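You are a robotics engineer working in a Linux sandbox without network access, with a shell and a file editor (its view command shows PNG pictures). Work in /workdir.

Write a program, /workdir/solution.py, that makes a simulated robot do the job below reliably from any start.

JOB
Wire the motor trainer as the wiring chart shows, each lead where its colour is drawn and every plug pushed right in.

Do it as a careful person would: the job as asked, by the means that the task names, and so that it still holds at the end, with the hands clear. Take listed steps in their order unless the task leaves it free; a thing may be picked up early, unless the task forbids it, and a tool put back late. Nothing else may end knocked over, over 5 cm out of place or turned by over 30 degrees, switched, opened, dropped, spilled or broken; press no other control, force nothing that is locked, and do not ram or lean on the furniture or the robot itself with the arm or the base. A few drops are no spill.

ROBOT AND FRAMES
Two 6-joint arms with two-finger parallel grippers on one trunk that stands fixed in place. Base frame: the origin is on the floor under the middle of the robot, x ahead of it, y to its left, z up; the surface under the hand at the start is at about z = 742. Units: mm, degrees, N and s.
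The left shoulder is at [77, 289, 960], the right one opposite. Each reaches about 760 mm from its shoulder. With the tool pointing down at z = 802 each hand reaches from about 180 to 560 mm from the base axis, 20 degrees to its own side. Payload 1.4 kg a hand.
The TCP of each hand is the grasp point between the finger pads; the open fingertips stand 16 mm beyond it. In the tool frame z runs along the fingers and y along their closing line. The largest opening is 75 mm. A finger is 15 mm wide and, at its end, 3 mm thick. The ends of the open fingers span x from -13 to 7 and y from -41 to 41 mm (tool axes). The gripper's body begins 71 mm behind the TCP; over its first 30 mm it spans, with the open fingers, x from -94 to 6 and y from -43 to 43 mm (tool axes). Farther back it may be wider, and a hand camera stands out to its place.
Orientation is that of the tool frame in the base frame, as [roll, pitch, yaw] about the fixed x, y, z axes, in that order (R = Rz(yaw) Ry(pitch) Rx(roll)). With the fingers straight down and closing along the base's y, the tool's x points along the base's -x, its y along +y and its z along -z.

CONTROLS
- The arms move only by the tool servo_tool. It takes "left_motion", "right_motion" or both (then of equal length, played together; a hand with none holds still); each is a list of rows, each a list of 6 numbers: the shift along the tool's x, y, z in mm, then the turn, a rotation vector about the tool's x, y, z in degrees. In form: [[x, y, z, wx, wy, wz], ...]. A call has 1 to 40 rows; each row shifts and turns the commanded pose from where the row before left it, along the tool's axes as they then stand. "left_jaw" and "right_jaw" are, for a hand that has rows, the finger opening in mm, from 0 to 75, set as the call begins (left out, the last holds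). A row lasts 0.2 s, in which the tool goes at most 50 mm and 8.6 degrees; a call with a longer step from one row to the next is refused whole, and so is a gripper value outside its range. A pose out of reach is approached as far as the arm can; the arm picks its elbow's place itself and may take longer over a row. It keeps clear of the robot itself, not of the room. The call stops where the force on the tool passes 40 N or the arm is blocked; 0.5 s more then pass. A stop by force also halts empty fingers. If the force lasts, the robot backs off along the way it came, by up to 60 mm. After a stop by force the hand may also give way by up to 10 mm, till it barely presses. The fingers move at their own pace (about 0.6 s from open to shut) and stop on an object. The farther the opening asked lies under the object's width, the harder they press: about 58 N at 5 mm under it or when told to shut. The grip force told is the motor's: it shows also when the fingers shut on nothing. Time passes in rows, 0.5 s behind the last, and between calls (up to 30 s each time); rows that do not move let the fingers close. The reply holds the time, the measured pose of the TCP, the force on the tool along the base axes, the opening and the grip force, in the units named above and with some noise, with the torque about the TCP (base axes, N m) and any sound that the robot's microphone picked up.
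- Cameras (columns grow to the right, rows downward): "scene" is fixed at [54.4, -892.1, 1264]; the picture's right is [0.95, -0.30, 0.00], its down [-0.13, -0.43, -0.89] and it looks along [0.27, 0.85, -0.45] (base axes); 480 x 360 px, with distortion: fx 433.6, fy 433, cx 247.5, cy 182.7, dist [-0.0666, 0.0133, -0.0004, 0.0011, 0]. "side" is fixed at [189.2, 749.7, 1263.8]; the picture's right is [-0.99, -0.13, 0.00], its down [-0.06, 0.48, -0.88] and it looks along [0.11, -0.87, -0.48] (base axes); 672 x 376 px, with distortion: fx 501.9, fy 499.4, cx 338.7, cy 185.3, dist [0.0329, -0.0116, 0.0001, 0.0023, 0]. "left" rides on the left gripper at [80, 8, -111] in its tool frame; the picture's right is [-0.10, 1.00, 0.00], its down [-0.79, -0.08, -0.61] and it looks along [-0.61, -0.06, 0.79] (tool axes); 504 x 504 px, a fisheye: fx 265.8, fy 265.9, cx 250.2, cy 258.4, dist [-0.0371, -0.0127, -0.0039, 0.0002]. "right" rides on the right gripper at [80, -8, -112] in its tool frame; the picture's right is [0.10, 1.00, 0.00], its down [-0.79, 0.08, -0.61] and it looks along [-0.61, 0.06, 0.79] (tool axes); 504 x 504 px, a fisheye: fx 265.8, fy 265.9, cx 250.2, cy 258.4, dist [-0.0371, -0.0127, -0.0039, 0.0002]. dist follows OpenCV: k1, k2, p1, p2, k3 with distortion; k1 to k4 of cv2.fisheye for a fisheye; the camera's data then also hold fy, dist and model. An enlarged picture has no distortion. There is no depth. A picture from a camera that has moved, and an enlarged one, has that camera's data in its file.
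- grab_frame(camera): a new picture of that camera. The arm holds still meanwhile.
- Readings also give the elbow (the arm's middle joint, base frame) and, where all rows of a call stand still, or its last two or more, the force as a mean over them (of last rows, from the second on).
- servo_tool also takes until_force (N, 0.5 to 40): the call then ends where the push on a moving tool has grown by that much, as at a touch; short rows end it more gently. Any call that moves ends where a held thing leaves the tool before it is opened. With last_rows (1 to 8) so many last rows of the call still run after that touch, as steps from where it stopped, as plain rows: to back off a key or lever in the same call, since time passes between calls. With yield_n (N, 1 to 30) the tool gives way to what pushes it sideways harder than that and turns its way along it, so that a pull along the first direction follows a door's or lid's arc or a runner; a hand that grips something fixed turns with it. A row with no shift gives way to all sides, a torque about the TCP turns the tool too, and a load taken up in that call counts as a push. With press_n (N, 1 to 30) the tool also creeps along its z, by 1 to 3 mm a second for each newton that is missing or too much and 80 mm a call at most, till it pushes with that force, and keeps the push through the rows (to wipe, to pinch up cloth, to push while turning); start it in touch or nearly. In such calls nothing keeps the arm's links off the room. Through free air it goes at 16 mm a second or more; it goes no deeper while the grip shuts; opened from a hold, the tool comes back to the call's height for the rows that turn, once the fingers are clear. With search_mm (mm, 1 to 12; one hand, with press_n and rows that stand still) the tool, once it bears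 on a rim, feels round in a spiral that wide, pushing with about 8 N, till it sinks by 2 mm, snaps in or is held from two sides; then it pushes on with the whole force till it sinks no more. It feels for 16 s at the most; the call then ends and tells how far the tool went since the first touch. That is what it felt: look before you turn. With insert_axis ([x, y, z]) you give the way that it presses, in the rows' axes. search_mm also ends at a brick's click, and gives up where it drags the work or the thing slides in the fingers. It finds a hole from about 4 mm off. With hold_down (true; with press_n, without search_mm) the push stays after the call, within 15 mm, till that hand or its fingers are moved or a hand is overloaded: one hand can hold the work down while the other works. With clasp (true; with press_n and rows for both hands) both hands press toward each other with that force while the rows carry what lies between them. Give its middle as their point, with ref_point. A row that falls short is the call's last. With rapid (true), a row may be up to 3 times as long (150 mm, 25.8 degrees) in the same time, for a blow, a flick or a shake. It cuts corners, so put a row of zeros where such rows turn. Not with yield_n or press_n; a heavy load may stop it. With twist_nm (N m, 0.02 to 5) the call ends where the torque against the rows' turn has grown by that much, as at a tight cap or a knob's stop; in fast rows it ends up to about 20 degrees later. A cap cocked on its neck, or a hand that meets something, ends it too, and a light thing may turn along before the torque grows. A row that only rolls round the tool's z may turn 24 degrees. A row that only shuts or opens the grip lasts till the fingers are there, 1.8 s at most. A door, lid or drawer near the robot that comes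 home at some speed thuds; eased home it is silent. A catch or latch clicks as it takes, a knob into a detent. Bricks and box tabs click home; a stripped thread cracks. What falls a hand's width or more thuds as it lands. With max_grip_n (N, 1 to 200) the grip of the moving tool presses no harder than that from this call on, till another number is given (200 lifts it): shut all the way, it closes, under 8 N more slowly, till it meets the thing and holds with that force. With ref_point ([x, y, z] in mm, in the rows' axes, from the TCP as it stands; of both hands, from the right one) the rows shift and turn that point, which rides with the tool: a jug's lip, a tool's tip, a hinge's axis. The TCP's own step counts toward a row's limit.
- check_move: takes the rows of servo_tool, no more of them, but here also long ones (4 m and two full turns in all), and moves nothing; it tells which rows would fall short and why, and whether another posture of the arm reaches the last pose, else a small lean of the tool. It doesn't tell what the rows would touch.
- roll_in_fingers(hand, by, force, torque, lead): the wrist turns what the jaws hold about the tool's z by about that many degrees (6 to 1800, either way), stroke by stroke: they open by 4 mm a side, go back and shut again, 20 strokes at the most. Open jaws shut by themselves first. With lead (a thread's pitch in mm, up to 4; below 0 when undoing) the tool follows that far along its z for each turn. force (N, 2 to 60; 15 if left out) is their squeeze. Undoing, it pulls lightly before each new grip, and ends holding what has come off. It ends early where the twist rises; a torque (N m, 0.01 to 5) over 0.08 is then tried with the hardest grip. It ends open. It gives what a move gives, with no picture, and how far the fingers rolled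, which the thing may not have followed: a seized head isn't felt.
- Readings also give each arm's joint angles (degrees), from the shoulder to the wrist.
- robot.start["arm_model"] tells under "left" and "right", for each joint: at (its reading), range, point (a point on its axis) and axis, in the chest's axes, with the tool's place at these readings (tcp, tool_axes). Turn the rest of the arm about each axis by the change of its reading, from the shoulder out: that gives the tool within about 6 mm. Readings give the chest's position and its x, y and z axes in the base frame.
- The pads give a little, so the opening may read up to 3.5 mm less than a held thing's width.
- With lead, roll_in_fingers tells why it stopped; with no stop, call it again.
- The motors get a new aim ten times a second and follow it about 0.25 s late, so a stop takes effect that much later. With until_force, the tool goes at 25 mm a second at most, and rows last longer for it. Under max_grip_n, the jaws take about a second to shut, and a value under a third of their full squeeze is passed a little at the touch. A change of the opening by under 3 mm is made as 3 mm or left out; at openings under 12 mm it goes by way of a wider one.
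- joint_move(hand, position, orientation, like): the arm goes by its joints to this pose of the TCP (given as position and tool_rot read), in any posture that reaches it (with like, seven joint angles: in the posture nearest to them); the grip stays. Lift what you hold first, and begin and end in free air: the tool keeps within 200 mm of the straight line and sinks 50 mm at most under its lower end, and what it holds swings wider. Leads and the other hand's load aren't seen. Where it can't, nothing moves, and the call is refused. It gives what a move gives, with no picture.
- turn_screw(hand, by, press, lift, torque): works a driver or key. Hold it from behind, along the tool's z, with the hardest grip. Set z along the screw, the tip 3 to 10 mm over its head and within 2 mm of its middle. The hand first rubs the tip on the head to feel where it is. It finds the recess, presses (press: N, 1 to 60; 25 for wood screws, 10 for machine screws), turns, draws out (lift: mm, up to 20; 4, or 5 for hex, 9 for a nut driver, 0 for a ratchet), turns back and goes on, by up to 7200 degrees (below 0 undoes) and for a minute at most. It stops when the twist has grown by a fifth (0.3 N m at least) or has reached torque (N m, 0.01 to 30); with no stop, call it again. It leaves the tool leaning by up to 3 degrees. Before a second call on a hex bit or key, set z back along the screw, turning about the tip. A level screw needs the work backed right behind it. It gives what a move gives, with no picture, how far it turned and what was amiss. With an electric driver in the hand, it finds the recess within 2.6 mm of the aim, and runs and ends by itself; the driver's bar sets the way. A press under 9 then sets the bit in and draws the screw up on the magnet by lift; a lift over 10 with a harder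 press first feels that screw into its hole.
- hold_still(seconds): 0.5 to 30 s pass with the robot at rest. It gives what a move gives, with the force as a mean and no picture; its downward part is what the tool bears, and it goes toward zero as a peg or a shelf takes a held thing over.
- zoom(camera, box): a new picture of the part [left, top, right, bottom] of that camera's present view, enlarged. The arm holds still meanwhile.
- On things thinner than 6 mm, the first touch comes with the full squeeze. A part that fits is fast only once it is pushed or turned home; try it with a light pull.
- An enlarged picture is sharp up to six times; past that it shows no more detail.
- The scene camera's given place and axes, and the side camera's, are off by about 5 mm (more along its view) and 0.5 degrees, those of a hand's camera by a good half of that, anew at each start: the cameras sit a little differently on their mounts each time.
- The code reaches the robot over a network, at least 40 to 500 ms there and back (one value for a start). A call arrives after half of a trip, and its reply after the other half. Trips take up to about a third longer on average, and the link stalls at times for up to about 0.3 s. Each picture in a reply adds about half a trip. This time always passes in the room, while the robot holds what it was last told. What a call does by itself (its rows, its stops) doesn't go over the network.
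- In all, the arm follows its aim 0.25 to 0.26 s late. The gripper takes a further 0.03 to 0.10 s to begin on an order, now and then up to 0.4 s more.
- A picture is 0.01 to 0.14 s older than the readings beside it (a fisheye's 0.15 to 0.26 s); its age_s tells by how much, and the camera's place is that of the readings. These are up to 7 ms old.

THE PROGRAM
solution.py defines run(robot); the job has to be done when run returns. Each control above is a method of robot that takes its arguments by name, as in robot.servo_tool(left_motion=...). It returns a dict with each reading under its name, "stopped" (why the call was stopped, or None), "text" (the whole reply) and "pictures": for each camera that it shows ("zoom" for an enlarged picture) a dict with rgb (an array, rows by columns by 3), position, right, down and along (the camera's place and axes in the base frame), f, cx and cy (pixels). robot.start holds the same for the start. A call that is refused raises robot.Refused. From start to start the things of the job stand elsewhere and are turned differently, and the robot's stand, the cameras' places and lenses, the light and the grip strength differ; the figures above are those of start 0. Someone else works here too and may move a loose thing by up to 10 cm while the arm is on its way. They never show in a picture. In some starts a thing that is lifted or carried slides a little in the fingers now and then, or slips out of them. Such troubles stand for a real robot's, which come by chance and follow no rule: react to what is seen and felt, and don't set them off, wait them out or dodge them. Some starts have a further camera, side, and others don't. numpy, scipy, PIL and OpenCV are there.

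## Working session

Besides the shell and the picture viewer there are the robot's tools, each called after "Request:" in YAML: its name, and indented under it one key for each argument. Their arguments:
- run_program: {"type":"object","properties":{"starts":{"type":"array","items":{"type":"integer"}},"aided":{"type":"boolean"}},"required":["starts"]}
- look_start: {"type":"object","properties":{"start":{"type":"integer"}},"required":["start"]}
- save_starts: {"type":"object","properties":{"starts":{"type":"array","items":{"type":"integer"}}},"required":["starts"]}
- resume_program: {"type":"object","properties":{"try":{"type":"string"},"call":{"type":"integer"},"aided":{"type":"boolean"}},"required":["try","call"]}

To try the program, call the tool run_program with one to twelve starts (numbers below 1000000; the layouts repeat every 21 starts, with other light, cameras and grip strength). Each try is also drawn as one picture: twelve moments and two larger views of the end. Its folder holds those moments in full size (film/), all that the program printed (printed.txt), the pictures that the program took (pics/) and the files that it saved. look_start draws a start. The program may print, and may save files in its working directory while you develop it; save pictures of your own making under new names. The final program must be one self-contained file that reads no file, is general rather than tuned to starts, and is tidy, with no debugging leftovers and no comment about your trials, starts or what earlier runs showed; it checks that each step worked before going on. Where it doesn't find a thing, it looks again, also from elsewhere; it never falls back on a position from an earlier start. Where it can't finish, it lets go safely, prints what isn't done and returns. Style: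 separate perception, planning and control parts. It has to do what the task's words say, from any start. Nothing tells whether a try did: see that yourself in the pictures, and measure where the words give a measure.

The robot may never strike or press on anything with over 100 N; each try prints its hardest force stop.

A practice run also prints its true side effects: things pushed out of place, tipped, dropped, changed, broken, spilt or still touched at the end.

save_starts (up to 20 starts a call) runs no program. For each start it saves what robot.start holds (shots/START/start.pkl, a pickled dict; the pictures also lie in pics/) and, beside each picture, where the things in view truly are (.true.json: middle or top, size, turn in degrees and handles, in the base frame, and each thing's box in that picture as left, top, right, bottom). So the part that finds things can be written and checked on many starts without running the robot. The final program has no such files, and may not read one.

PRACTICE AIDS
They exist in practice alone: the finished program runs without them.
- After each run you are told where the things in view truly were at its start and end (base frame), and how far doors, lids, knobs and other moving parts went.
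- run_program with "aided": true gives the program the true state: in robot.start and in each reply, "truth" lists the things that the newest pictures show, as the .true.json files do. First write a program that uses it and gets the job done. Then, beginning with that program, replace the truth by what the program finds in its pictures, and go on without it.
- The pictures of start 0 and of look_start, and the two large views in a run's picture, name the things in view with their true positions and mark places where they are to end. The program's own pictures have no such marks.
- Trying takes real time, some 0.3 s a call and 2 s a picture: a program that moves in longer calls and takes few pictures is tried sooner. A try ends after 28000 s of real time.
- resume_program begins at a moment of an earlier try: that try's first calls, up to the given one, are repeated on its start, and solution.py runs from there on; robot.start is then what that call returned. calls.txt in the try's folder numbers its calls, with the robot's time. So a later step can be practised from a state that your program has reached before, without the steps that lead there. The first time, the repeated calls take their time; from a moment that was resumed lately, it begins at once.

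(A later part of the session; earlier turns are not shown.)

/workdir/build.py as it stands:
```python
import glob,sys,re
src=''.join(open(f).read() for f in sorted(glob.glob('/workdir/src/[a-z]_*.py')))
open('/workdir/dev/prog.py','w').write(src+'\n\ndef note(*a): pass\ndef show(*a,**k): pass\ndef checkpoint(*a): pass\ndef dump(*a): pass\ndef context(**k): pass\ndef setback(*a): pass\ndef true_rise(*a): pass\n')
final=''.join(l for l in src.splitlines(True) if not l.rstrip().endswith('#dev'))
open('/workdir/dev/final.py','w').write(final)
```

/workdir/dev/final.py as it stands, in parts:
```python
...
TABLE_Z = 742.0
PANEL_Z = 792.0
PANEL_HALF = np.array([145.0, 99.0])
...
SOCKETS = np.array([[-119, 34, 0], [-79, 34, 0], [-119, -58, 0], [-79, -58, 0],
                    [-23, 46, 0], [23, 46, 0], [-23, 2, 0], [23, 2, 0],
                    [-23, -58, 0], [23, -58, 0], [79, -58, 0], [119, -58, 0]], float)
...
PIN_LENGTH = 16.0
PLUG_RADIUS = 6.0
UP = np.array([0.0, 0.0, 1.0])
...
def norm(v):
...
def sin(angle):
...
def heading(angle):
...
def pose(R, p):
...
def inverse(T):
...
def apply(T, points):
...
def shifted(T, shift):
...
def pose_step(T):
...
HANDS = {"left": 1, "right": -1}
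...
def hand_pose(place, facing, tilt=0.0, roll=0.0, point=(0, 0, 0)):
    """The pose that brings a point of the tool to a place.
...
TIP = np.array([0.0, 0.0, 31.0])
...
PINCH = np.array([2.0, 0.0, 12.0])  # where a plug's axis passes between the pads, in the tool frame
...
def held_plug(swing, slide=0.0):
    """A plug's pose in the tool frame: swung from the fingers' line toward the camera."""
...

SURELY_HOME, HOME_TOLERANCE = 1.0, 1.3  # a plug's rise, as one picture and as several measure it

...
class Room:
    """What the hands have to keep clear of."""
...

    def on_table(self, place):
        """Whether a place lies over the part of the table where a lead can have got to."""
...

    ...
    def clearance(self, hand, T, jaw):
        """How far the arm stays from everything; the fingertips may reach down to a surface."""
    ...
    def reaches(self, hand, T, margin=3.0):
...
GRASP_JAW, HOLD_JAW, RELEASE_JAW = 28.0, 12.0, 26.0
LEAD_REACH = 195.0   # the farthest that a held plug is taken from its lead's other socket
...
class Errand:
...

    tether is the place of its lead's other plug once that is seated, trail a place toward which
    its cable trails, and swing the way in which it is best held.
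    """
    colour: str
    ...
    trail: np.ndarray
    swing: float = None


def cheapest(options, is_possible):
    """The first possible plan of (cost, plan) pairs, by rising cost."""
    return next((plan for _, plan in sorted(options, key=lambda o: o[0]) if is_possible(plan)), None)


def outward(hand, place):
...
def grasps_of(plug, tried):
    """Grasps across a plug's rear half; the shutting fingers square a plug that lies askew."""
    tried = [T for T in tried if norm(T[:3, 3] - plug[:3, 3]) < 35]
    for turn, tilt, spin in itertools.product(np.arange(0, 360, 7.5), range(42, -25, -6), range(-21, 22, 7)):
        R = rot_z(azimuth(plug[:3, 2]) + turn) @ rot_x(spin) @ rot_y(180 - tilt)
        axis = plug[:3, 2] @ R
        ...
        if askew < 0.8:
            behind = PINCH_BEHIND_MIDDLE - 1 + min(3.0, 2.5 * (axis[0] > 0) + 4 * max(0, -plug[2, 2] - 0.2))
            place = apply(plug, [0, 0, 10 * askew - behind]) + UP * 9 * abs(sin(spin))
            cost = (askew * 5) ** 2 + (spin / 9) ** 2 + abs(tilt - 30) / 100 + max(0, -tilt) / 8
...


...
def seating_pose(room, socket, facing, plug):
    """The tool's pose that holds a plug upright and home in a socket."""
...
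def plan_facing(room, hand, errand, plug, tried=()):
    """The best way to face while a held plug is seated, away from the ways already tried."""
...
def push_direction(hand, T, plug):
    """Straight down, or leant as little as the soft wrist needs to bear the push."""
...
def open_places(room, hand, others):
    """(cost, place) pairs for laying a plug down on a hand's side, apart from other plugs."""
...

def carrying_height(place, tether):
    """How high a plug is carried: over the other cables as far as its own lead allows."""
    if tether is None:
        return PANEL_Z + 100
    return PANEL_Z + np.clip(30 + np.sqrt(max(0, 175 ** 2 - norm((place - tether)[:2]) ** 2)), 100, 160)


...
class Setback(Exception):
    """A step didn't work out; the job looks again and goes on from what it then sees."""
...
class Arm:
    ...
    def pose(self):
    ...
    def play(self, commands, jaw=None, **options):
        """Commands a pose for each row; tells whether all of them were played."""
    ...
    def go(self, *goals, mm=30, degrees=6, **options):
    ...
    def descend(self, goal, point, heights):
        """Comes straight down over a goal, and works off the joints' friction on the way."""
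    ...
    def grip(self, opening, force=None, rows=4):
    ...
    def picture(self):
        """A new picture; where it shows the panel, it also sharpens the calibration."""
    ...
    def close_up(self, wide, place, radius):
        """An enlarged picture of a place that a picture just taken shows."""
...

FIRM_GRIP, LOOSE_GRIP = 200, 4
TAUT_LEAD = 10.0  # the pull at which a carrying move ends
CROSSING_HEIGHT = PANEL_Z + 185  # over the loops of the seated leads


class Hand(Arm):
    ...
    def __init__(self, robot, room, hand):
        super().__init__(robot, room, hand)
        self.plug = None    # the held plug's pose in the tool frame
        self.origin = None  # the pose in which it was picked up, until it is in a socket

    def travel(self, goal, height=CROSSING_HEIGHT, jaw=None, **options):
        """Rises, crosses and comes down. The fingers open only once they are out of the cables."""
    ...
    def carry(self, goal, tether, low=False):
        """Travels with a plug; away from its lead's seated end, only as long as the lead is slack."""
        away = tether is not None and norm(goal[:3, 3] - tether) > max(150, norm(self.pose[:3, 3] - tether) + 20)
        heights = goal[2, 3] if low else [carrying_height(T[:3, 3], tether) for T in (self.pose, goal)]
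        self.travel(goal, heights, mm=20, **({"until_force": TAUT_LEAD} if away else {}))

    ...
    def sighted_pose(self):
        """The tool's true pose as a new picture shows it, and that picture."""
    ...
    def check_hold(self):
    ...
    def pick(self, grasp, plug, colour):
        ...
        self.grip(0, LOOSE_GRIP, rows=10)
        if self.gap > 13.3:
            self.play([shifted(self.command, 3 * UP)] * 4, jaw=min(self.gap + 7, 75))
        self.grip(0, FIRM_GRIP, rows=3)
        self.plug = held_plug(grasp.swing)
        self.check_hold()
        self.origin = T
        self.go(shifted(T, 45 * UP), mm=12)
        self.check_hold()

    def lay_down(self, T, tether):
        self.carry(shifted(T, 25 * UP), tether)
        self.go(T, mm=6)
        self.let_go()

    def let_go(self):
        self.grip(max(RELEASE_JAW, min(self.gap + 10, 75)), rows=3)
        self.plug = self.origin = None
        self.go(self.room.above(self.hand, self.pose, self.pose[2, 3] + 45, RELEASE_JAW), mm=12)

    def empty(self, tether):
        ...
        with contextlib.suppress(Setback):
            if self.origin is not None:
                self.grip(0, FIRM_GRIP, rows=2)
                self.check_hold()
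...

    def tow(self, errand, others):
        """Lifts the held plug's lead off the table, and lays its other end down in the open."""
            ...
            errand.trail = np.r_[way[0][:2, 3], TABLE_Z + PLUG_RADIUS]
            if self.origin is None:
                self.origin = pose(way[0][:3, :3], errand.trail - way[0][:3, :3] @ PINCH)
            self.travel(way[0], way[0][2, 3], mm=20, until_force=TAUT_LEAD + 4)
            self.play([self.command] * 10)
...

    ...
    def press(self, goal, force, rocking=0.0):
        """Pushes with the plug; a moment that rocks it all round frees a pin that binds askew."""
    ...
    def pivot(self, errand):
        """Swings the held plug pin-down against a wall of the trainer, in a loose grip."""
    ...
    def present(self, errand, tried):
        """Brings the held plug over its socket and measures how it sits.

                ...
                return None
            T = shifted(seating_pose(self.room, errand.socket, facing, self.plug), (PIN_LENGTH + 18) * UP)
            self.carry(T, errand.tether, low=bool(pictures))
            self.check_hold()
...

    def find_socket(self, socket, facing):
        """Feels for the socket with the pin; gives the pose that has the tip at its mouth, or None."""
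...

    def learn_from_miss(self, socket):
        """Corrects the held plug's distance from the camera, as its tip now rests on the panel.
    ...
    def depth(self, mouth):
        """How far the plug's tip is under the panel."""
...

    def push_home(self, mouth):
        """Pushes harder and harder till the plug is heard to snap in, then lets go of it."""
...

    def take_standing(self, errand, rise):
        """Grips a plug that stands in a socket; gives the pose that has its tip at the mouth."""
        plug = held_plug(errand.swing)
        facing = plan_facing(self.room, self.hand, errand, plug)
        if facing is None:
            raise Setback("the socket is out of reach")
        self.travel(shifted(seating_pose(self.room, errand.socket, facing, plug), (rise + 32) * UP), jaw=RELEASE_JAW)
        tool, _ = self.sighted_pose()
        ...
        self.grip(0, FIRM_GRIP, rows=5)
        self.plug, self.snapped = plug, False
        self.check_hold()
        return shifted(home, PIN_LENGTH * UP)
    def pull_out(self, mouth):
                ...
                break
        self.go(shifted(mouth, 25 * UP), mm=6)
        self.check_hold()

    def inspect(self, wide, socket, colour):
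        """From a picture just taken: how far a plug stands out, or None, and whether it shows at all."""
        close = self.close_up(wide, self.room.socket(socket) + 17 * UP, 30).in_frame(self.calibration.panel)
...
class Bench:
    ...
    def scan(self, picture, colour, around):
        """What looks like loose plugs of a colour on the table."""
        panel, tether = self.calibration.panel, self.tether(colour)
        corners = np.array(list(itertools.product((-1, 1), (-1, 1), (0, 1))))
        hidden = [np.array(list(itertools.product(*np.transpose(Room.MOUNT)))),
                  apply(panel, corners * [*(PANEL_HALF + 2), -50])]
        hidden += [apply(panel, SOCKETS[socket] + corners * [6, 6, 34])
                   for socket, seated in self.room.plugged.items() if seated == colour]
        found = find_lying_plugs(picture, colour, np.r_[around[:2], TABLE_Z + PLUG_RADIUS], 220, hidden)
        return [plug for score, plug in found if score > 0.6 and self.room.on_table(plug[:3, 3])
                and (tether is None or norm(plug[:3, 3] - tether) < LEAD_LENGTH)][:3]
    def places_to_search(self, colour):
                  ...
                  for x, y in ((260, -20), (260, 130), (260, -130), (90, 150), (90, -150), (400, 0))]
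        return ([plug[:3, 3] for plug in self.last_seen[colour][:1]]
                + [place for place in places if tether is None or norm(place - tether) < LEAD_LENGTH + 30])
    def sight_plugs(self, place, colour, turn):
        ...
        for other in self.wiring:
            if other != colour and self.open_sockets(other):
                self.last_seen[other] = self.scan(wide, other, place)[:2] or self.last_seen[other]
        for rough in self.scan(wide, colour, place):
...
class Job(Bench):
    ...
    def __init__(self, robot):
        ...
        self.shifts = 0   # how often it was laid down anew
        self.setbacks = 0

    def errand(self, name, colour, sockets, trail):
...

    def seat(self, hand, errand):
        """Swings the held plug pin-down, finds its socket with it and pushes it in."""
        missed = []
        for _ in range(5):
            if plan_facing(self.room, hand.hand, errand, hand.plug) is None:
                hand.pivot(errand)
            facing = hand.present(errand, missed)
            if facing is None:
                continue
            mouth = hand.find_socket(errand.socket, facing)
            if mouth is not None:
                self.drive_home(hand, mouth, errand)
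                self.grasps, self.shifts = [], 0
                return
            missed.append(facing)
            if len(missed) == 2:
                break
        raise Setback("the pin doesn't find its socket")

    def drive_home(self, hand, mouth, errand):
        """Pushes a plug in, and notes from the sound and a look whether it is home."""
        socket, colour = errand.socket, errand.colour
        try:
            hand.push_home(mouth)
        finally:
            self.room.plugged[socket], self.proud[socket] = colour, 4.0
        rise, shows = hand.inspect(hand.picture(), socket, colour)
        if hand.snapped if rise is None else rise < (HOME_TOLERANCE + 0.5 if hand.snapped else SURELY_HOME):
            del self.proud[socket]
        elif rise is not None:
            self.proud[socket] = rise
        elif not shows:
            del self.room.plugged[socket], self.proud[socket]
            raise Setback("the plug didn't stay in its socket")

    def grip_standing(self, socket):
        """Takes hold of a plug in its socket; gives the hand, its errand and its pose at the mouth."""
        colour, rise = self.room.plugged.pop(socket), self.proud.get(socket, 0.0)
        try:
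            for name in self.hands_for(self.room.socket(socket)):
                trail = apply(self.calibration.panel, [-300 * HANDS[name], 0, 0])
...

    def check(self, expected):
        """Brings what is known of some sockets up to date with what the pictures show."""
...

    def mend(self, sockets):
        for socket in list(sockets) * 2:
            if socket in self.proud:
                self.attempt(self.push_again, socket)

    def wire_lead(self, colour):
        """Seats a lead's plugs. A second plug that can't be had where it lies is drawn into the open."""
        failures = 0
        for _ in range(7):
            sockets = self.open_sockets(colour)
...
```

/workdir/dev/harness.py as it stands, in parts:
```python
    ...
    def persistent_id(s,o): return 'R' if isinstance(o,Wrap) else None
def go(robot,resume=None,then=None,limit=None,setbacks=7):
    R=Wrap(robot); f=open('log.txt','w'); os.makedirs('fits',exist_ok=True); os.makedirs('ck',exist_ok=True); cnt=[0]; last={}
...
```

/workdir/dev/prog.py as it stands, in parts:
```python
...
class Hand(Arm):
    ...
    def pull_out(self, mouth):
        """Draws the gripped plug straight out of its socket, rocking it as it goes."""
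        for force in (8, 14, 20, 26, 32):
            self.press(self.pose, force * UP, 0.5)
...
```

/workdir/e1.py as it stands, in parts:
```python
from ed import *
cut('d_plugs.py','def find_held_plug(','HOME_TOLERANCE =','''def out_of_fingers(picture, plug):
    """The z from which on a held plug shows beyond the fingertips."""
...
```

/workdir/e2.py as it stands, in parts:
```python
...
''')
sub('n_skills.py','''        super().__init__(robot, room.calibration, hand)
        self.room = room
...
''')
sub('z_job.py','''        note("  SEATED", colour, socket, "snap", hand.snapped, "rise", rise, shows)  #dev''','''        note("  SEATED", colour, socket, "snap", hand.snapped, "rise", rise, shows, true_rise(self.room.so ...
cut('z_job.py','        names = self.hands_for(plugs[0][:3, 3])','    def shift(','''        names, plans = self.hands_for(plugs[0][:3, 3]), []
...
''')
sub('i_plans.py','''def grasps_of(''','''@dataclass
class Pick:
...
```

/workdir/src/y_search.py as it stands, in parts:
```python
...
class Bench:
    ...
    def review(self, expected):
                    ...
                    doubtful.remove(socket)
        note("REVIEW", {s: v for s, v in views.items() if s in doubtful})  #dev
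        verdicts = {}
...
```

View /workdir/v/a.png

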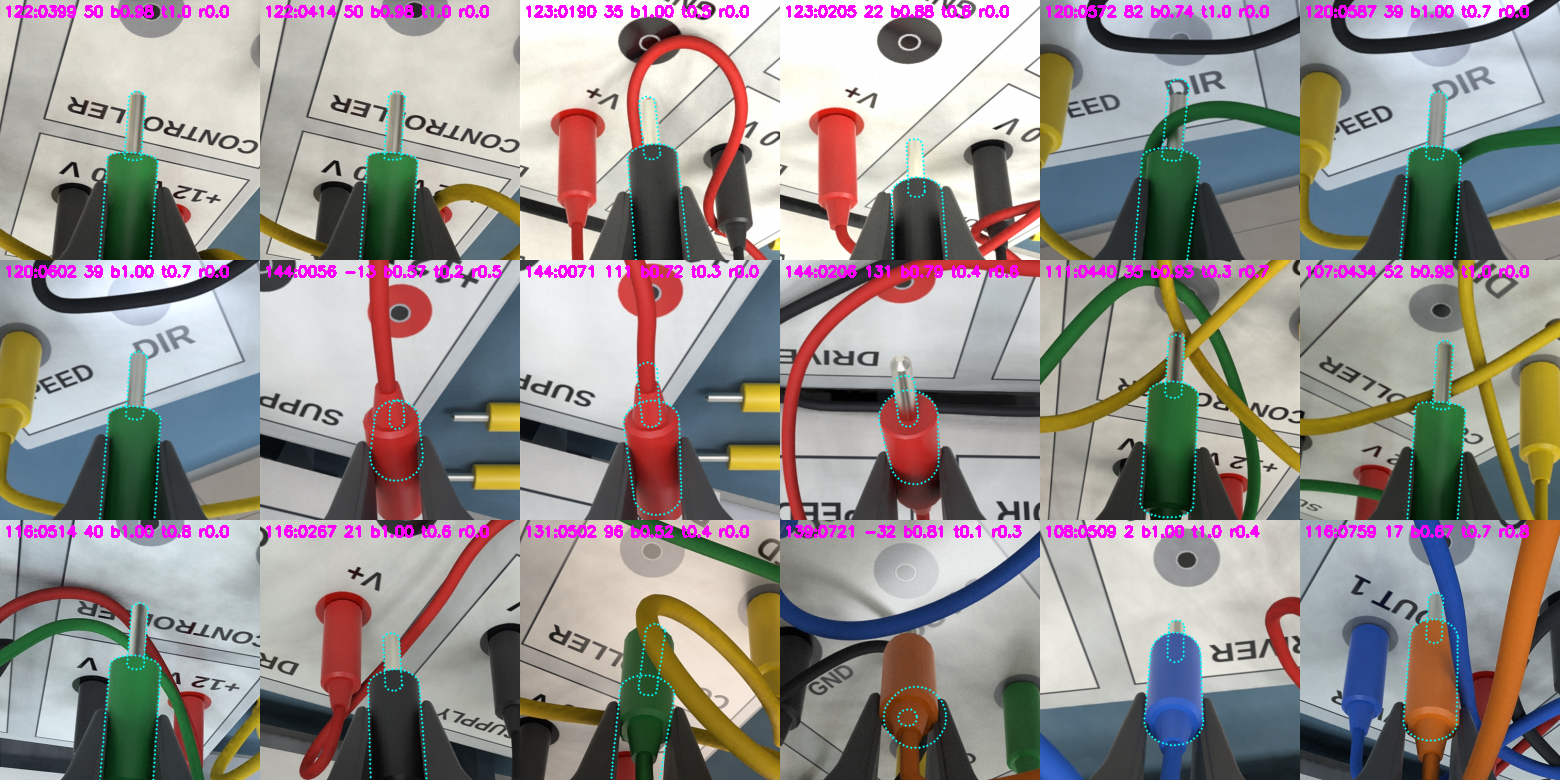

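```bash
cd /workdir; cat > /tmp/e.py <<'E'
from ed import *
sub('d_plugs.py','SURELY_HOME, HOME_TOLERANCE = 1.0, 1.3','SURELY_HOME, HOME_TOLERANCE = 1.0, 1.5')
# plans
sub('i_plans.py','''    its cable trails, and swing the way in which it is best held.
    """''','''    its cable trails, swing the way in which it is best held, and retries how often it has failed
    to go home.
    """''')
sub('i_plans.py','''    swing: float = None

''','''    swing: float = None
    retries: int = 0

    def sidestep(self, facing):
        """Where the plug comes down. A retry begins beside the socket, to pass a cable that arches over it."""
        return 20.0 * bool(self.retries) * heading(facing + (270, 0, 90, 180)[self.retries % 4])

''')
sub('i_plans.py','''    tried = [T for T in tried if norm(T[:3, 3] - plug[:3, 3]) < 35]
''','''    tried = [T for T in tried if norm(T[:3, 3] - plug[:3, 3]) < 35]
    slope = max(0.0, -plug[2, 2] - 0.1)  # a rear end that its cable holds up sinks under the hand
''')
sub('i_plans.py','''4 * max(0, -plug[2, 2] - 0.2))
            place = apply(plug, [0, 0, 10 * askew - behind]) + UP * 9 * abs(sin(spin))''','''6 * slope)
            place = apply(plug, [0, 0, 10 * askew - behind]) + UP * (9 * abs(sin(spin)) - min(2.5, 12 * slope))''')
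cut('i_plans.py','def carrying_height',None,'''def plan_resting(room, hand, tether, others):
    """A pose in the open where a plug can be left if its errand fails."""
    options = [(cost + (0 if tether is None else max(0, norm(place - tether) - LEAD_REACH) / 10),
                hand_pose(place + PLUG_RADIUS * UP, outward(hand, place), 30, 0, PINCH))
               for cost, place in open_places(room, hand, others)]
    return cheapest(options, lambda T: room.clearance(hand, T, GRASP_JAW) > 6 and room.reaches(hand, T, 4))


def carrying_height(room, place, tether):
    """How high a plug is carried: over the other cables as far as its own lead allows."""
    if tether is None:
        return PANEL_Z + (150 if room.over_panel(place) else 100)
    return PANEL_Z + np.clip(30 + np.sqrt(max(0, 175 ** 2 - norm((place - tether)[:2]) ** 2)), 100, 160)
''')
sub('h_room.py','''    def on_table(self, place):''','''    def over_panel(self, place):
        return (np.abs(apply(inverse(self.calibration.panel), place)[:2]) < PANEL_HALF + 10).all()

    def on_table(self, place):''')
# skills
sub('n_skills.py','''        self.plug = None    # the held plug's pose in the tool frame
        self.origin = None  # the pose in which it was picked up, until it is in a socket
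''','''        self.plug = None    # the held plug's pose in the tool frame
        self.origin = None  # a pose in which it can be put back on the table
        self.in_socket = False
''')
sub('n_skills.py','carrying_height(T[:3, 3], tether) for T','carrying_height(self.room, T[:3, 3], tether) for T')
sub('n_skills.py','''        if self.gap > 13.3:
            note("  reshut", self.gap)  #dev
            self.play([shifted(self.command, 3 * UP)] * 4, jaw=min(self.gap + 7, 75))
        self.grip(0, FIRM_GRIP, rows=3)
        note("  shut", apply(self.pose, PINCH) - apply(T, PINCH), self.gap, self.squeeze)  #dev
''','''        if self.gap > 13.3:
            note("  reshut", self.gap)  #dev
            self.play([shifted(self.command, 3 * UP)] * 4, jaw=min(self.gap + 7, 75))
        self.grip(0, FIRM_GRIP, rows=3)
        note("  shut", apply(self.pose, PINCH) - apply(T, PINCH), self.gap, self.squeeze)  #dev
        if self.gap < FULL_HOLD:  #dev
            self.close_up(self.picture(), apply(self.pose, PINCH), 40)  #dev
        if 7 < self.gap < FULL_HOLD:
            self.grip(RELEASE_JAW, rows=3)
            self.play([shifted(self.command, 3 * plug[:3, 2] - 2.5 * UP)] * 2)
            self.grip(0, LOOSE_GRIP, rows=10)
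            self.grip(0, FIRM_GRIP, rows=3)
            note("  REGRIP", apply(self.pose, PINCH) - apply(T, PINCH), self.gap)  #dev
''')
sub('n_skills.py','''FIRM_GRIP, LOOSE_GRIP = 200, 4
''','''FIRM_GRIP, LOOSE_GRIP = 200, 4
FULL_HOLD = 10.55  # the pads shut farther on a plug that they hold only by a corner
PUSHES = [(16, 0), (17, 0.5), (17, 0.9), (20, 0.9), (23, 0.9), (26, 0.9), (30, 0.6), (34, 0)]  # N, rocking N m
''')
sub('n_skills.py','''        self.plug = self.origin = None
''','''        self.plug, self.origin, self.in_socket = None, None, False
''')
sub('n_skills.py','''            if self.origin is not None:
                self.grip(0, FIRM_GRIP, rows=2)''','''            if self.origin is not None and not self.in_socket:
                self.grip(0, FIRM_GRIP, rows=2)''')
sub('n_skills.py','''            if self.origin is None:
                self.origin = pose(way[0][:3, :3], errand.trail - way[0][:3, :3] @ PINCH)
''','')
sub('n_skills.py','''            T = shifted(seating_pose(self.room, errand.socket, facing, self.plug), (PIN_LENGTH + 18) * UP)
            self.carry(T, errand.tether, low=bool(pictures))''','''            T = shifted(seating_pose(self.room, errand.socket, facing, self.plug), (PIN_LENGTH + 18) * UP)
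            self.carry(shifted(T, errand.sidestep(facing)), errand.tether, low=bool(pictures))''')
cut('n_skills.py','    def find_socket','    def learn_from_miss','''    def find_socket(self, errand, facing):
        """Feels for the socket with the pin; gives the pose that has the tip at its mouth, or None."""
        self.snapped, astray, aside = False, 0, errand.sidestep(facing)
        for ahead in (0, 0, 1.2, -1.2, 2.4, -2.4):
            self.check_hold()
            tip = apply(self.plug, TIP)
            aim = shifted(seating_pose(self.room, errand.socket, facing, self.plug),
                          ahead * heading(facing) + PIN_LENGTH * UP)
            self.go(shifted(aim, aside + 13 * UP), mm=8, degrees=3)
            tool, _ = self.sighted_pose()
            note("  line", ahead, pose_step(inverse(self.pose) @ tool))  #dev
            mouth = aim @ inverse(tool) @ self.pose
            self.descend(shifted(mouth, aside), tip, (8, 5))
            self.descend(mouth, tip, (5, 5, 4, 2.5, 0, -3.5) if aside.any() else (2.5, 0, -3.5))
            self.press(shifted(mouth, -7 * UP), -4 * UP)
            if self.depth(mouth) > 2.5:
                self.press(shifted(mouth, -14 * UP), -10 * UP)
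                if self.depth(mouth) > 6.5 or self.snapped:
                    self.in_socket = True
                    return mouth
            astray += not self.learn_from_miss(errand.socket)
            self.go(shifted(mouth, 8 * UP), mm=6)
            aside = np.zeros(3)
            if astray == 2:
                break
        return None

''')
cut('n_skills.py','    def push_home','    def take_standing','''    def push_home(self, mouth, pushes):
        """Pushes harder and harder till the plug is heard to snap in, and eases off."""
        home = shifted(mouth, -PIN_LENGTH * UP)
        push = push_direction(self.hand, home, self.plug)
        note("    lean", push)  #dev
        for force, rocking in pushes:
            played = self.press(home, force * push, rocking)
            self.depth(mouth)  #dev
            if played and self.snapped:
                self.press(home, (force + 2) * push)
            if self.snapped or not played:
                break
        self.press(self.pose, 0 * UP)

''')
sub('n_skills.py','''        self.plug, self.snapped = plug, False
''','''        self.plug, self.in_socket = plug, True
''')
sub('n_skills.py','''        self.go(shifted(mouth, 25 * UP), mm=6)
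        self.check_hold()

    def inspect''','''        self.go(shifted(mouth, 25 * UP), mm=6)
        self.check_hold()
        self.in_socket = False

    def inspect''')
# search
sub('y_search.py','''        """What looks like loose plugs of a colour on the table."""
        panel, tether = self.calibration.panel, self.tether(colour)
        corners = np.array(list(itertools.product((-1, 1), (-1, 1), (0, 1))))
        hidden = [np.array(list(itertools.product(*np.transpose(Room.MOUNT)))),
                  apply(panel, corners * [*(PANEL_HALF + 2), -50])]
''','''        """What looks like loose plugs of a colour round a place on the table or on the panel."""
        panel, tether = self.calibration.panel, self.tether(colour)
        corners = np.array(list(itertools.product((-1, 1), (-1, 1), (0, 1))))
        if around[2] > PANEL_Z - 5:
            level, bears, hidden = PANEL_Z, self.room.over_panel, []
        else:
            level, bears = TABLE_Z, self.room.on_table
            hidden = [np.array(list(itertools.product(*np.transpose(Room.MOUNT)))),
                      apply(panel, corners * [*(PANEL_HALF + 2), -50])]
''')
sub('y_search.py','np.r_[around[:2], TABLE_Z + PLUG_RADIUS]','np.r_[around[:2], level + PLUG_RADIUS]')
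sub('y_search.py','score > 0.6 and self.room.on_table(plug[:3, 3])','score > 0.6 and bears(plug[:3, 3])')
sub('y_search.py','''        return ([plug[:3, 3] for plug in self.last_seen[colour][:1]]''','''        if tether is None:
            places[6:6] = [apply(self.calibration.panel, [x, 0, 0]) for x in (60 * side, -60 * side)]
        return ([plug[:3, 3] for plug in self.last_seen[colour][:1]]''')
sub('y_search.py','''            if other != colour and self.open_sockets(other):
                self.last_seen[other] = self.scan''','''            if other != colour and self.open_sockets(other) and not self.room.over_panel(place):
                self.last_seen[other] = self.scan''')
# job
cut('z_job.py','    def seat(self','    def check(self','''    def seat(self, hand, errand):
        """Swings the held plug pin-down, finds its socket with it and pushes it in."""
        missed, pivots = [], 0
        while len(missed) < 2 and pivots < 4:
            if plan_facing(self.room, hand.hand, errand, hand.plug) is None:
                hand.pivot(errand)
            facing = hand.present(errand, missed)
            if facing is None:
                pivots += 1
                continue
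            checkpoint(self, "present", errand.colour, errand.socket)  #dev
            mouth = hand.find_socket(errand, facing)
            if mouth is None:
                missed.append(facing)
            elif self.drive_home(hand, mouth, errand):
                self.grasps, self.shifts = [], 0
                return
            errand.retries += 1
        raise Setback("the pin doesn't find its socket")

    def drive_home(self, hand, mouth, errand):
        """Pushes a plug in and tells whether it was left there. One that doesn't snap in is lifted out again."""
        socket, colour = errand.socket, errand.colour
        self.room.plugged[socket], self.proud[socket] = colour, 3.0
        hand.push_home(mouth, PUSHES[:5 + errand.retries])
        if not hand.snapped and errand.retries < 4:
            note("UNPLUG")  #dev
            self.pull_out(hand, mouth, socket)
            return False
        hand.let_go()
        rise, shows = hand.inspect(hand.picture(), socket, colour)
        note("  SEATED", colour, socket, "snap", hand.snapped, "rise", rise, shows, true_rise(self.room.socket(socket)))  #dev
        if hand.snapped and (rise is None or rise < HOME_TOLERANCE):
            del self.proud[socket]
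        return True

    def pull_out(self, hand, mouth, socket):
        self.proud[socket] = 3.0
        hand.pull_out(mouth)
        del self.room.plugged[socket], self.proud[socket]

    def unplug(self, socket):
        """Takes a plug out of its socket; gives the hand that holds it and the errand to seat it again."""
        colour = self.room.plugged.pop(socket)
        try:
            errands = {name: self.errand(name, colour, [socket],
                                         apply(self.calibration.panel, [-300 * HANDS[name], 0, 0]))
                       for name in self.hands_for(self.room.socket(socket))}
            name = next((name for name in errands if errands[name]), None)
            if name is None:
                raise Setback("the socket is out of reach")
            hand, errand = self.use(name), errands[name]
            mouth = hand.take_standing(errand, self.proud.get(socket, 0.0), self.regrips[socket])
        finally:
            self.room.plugged[socket] = colour
        hand.origin = plan_resting(self.room, name, errand.tether, self.other_plugs(colour))
        self.pull_out(hand, mouth, socket)
        return hand, errand

    def reseat(self, socket):
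        """Seats a plug anew that stands out of its socket, as it does with a cable caught under it."""
        note("REPIVOT")  #dev
        hand, errand = self.unplug(socket)
        errand.retries = len(self.regrips[socket])
        self.seat(hand, errand)

    def draw_out(self, colour):
        """Unplugs a lead's seated end, tows its loose end into the open, and seats the first one again."""
        socket, = set(self.wiring[colour]) & set(self.room.plugged)
        hand, errand = self.unplug(socket)
        self.last_seen[colour] = []
        hand.tow(errand, self.other_plugs(colour))
        self.seat(hand, errand)

''')
sub('z_job.py','''        self.setbacks = 0
''','''        self.regrips = {socket: [] for socket in range(len(SOCKETS))}  # the ways faced to unplug a plug
        self.setbacks = 0
''')
cut('z_job.py','    def mend(self','    def wire_lead','''    def mend(self, sockets):
        """Seats anew those plugs in doubt that a look from several sides doesn't show to be home."""
        doubtful = {socket: self.room.plugged[socket] for socket in sockets if socket in self.proud}
        self.attempt(self.check, doubtful)
        for socket, colour in doubtful.items():
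            if socket in self.proud:
                self.attempt(self.reseat, socket, colour=colour)

''')
sub('n_skills.py','''    def take_standing(self, errand, rise):
        """Grips a plug that stands in a socket; gives the pose that has its tip at the mouth."""
        plug = held_plug(errand.swing)
        facing = plan_facing(self.room, self.hand, errand, plug)
        if facing is None:
            raise Setback("the socket is out of reach")
''','''    def take_standing(self, errand, rise, tried):
        """Grips a plug that stands in a socket, facing a new way; gives the pose that has its tip at the mouth."""
        plug = held_plug(errand.swing)
        facing = plan_facing(self.room, self.hand, errand, plug, tried)
        if facing is None:
            raise Setback("the socket is out of reach")
        tried.append(facing)
''')
sub('y_search.py','''        note("REVIEW", {s: v''','''        expected and note("REVIEW", {s: v''')
E
PYTHONPATH=/workdir python3 /tmp/e.py; python3 build.py; python3 dev/lint.py dev/final.py | tail -5; cat stub.py
```

```text
unused globals []
unused members []
unknown attrs {'fun', 'x', 'jac'}
long [734, 885, 931, 1136, 1249, 1343, 1344, 1535, 1606, 1651, 1698, 1725, 1804, 1877, 2096] lines 2127
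import sys; sys.path.insert(0,'/workdir/dev')
import harness
def run(robot):
    harness.go(robot)
```

```bash
cd /workdir; cat > solution.py <<'E'
import sys; sys.path.insert(0,'/workdir/dev')
import harness
from prog import *
def then(job,R):
    job.regrips={s:[] for s in range(12)}
    for h in job.hands.values(): h.in_socket=False
    hand=job.hands['left']
    errand=job.errand('left','black',[1],apply(job.calibration.panel,[-300,0,0]))
    facing=azimuth(hand.pose[:3,1])-90
    mouth=hand.find_socket(errand,facing)
    if not job.drive_home(hand,mouth,errand):
        errand.retries+=1; job.seat(hand,errand)
    job.mend([1])
    job.proud[0]=3.0
    job.attempt(job.reseat,0,colour='red')
def run(robot):
    harness.go(robot,resume='/workdir/runs/036_start136/ck/0151.pkl',then=then)
E
```

```text
(no output)
```

Request:
resume_program:
  try: "036_start136"
  call: 151
  aided: true

```text
start 136: the program ran to its end; ended at 397 s after 72 calls; force stops 0; side effects: mt red lead is still touched; mt black lead is still touched; picture: runs/037_start136/film.png
truly, at the start (base frame, mm): red patch lead middle [323.0, 354.0, 746.0]; red plug middle [270.0, 272.0, 748.0], turned 160.0 degrees; red plug middle [303.0, 263.0, 748.0], turned 156.0 degrees; black patch lead middle [372.0, 319.0, 746.0]; black plug middle [358.0, 225.0, 748.0], turned 3.0 degrees; black plug middle [399.0, 225.0, 748.0], turned 3.0 degrees; yellow patch lead middle [491.0, 323.0, 745.0]; yellow plug middle [453.0, 234.0, 748.0], turned -9.0 degrees; yellow plug middle [494.0, 227.0, 748.0], turned -9.0 degrees; green patch lead middle [304.0, -280.0, 745.0]; green plug middle [278.0, -187.0, 748.0], turned -178.0 degrees; green plug middle [320.0, -185.0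, 748.0], turned 4.0 degrees; blue patch lead middle [392.0, -315.0, 745.0]; blue plug middle [358.0, -224.0, 748.0], turned 8.0 degrees; blue plug middle [399.0, -219.0, 748.0], turned -173.0 degrees; orange patch lead middle [506.0, -150.0, 745.0]
truly, at the end (base frame, mm): red patch lead middle [355.0, 85.0, 837.0]; red plug middle [376.0, 142.0, 803.0], turned -123.0 degrees; red plug middle [388.0, 46.0, 803.0], turned -175.0 degrees; black patch lead middle [331.0, 135.0, 814.0]; black plug middle [407.0, 212.0, 751.0], turned -89.0 degrees; black plug middle [376.0, 102.0, 803.0], turned 37.0 degrees; yellow patch lead middle [491.0, 323.0, 745.0]; yellow plug middle [453.0, 234.0, 748.0], turned -9.0 degrees; yellow plug middle [494.0, 227.0, 748.0], turned -9.0 degrees; green patch lead middle [304.0, -280.0, 745.0]; green plug middle [278.0, -187.0, 748.0], turned -178.0 degrees; green plug middle [320.0, -185.0, 748.0], turned 4.0 degrees; blue patch lead middle [392.0, -315.0, 745.0]; blue plug middle [358.0, -224.0, 748.0], turned 8.0 degrees; blue plug middle [399.0, -219.0, 748.0], turned -173.0 degrees; orange patch lead middle [506.0, -150.0, 745.0]
```

```bash
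cd /workdir; ./lg 037_start136 | grep -vE "ends| held|scan|pitches|grey|track|fix|chi" | cut -c1-120 | awk '{ if ($2=="desc") printf "d%s%s%s%s ", $3,$4,","$5,","$6; else print }' | head -70
```

```text
 153 line 0 [-1.2 1. -0.4 0. -0.4 -0.1]
d8[-3.4,-1.5,6.8] d5[-0.8,-1.3,3.1] d2.5[0.1,-1.2,3.2] d0[1.1,-0.4,2.8] d-3.5[0.1,-0.1,4.1]  159 tip [-0.2 -0.7 -6.5] [-0.4 0.7 3.7] [-0. 1. 1. 0. 0. -0.] None
 160 tip [-0.8 -0.1 -13.1] [-1. 1.1 9.6] [-0. 3. 2. -0. 0. -0.] None
 160 lean [0. 0. -1.]
 161 tip [-0.8 0. -16.4] [0. 0.1 16.7] [-0. 4. 2. -0. 1. -0.] None
 162 tip [-1. -0.1 -16.4] [-0.8 0.7 15.7] [-0. 4. 3. -0. 0. 0.] None
 163 tip [-0.2 1.1 -16.5] [-0.3 1.5 16.4] [-1. 4. 3. -0. -0. -0.] None
 164 tip [-1.1 -0.5 -17.2] [1.2 0. 19.8] [-1. 5. 3. -0. 0. -0.] None
 165 tip [-0.8 0.7 -17.9] [-0.9 0.2 20.8] [-0. 5. 4. -1. 0. -0.] None
 166 UNPLUG
 167 tip [0.9 0.1 -10.9] [-0.6 0.7 -8.3] [-0. -2. -1. -0. -1. -0.] None
 168 tip [16.1 -10.9 19.1] [-0.8 1. -0.6] [-0. -0. 0. -1. -0. -0.] None
 172 holds 18.55 for 18.74 facing -131.51 [-3.3 0.1 -8.5] sure 1.0
 172 == present black 1 t=315 {0: 'red', 4: 'red'}
 174 line 0 [-1.4 0.6 -0.3 0.1 -0.3 -0. ]
d8[-1.9,-3.,7.4] d5[0.2,-2.7,3.2] d5[-14.2,-16.4,-0.7] d5[-6.2,-4.4,-1. d4[1.2,-2.6,1.5] d2.5[3.4,-3.2,3.1] d0[2.4,-1.4,0. d-3.5[-1.3,1.,2.9]  183 tip [-1.1 -0.6 -7.7] [-0.9 2. 2.8] [-0. 1. 1. -0. 0. -0.] None
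 184 tip [-0.9 -0.6 -13.5] [0.9 0. 10.1] [-0. 3. 2. -0. 0. -0.] None
 184 lean [0. 0. -1.]
 185 tip [-1.4 -0.2 -18.5] [0.2 1.2 15.5] [-0. 4. 2. -0. 1. -0.] snap
 191 rise 1 black 0.18 0.88 1.0
 191 SEATED black 1 snap True rise 0.18 True [('T', 0.0)]
 191 REPIVOT
d25.0[-2.6,-1.8,14.1] d15.0[1.4,-1.2,10.9] d8.0[1.5,-1.8,7.9] d3.0[1.2,-1.3,4.3]  199 tip [2.2 -0.3 -12.4] [-1.6 0.3 -6.7] [-1. -2. -1. -2. -0. -0.] None
 200 HEARD pop
 200 tip [40.9 -14.9 22.2] [0.4 -0.4 1.2] [-0. -0. -0. -0. -1. -0.] pop
 204 holds 20.84 for 20.0 facing 4.2 [-2.5 -0.2 -9.1] sure 0.99
 204 == present red 0 t=370 {4: 'red', 1: 'black'}
 206 line 0 [0. 1. -0.9 -0.1 0. 0. ]
d8[-1.2,0.2,7. d5[0.7,-0.6,5.4] d5[19.8,1.3,0.1] d5[9.,0.7,-3.2] d4[2.2,0.2,-0.5] d2.5[0.5,0.4,1.5] d0[-0.8,0.4,2.9] d-3.5[-0.3,0.2,5.9]  215 tip [-1.6 -0.4 -7.5] [0.4 1.4 4.2] [-0. 1. 0. 1. -1. -0.] None
 216 tip [-2.1 -0.4 -13.5] [0.2 0.8 8. ] [-0. 3. 1. 2. -1. -0.] None
 216 lean [0. 0. -1.]
 217 tip [-3.3 -0.8 -16.9] [-0.1 1.3 16.3] [-0. 4. 3. 3. -1. -0.] snap
 223 rise 0 red -0.05 0.87 1.0
 223 SEATED red 0 snap True rise -0.05 True [('T', 0.0)]
 223 END real 328 cpu 5
```

```bash
cd /workdir; cat > /tmp/e.py <<'E'
from ed import *
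sub('n_skills.py','for force in (8, 14, 20, 26, 32):','for force in (7, 10, 13, 16, 20, 25, 32):')
E
PYTHONPATH=/workdir python3 /tmp/e.py; python3 build.py; cp dev/prog.py dev/prog038.py; sed -i 's/setbacks=7/setbacks=12/' dev/harness.py; cp stub.py solution.py
```

```text
(no output)
```

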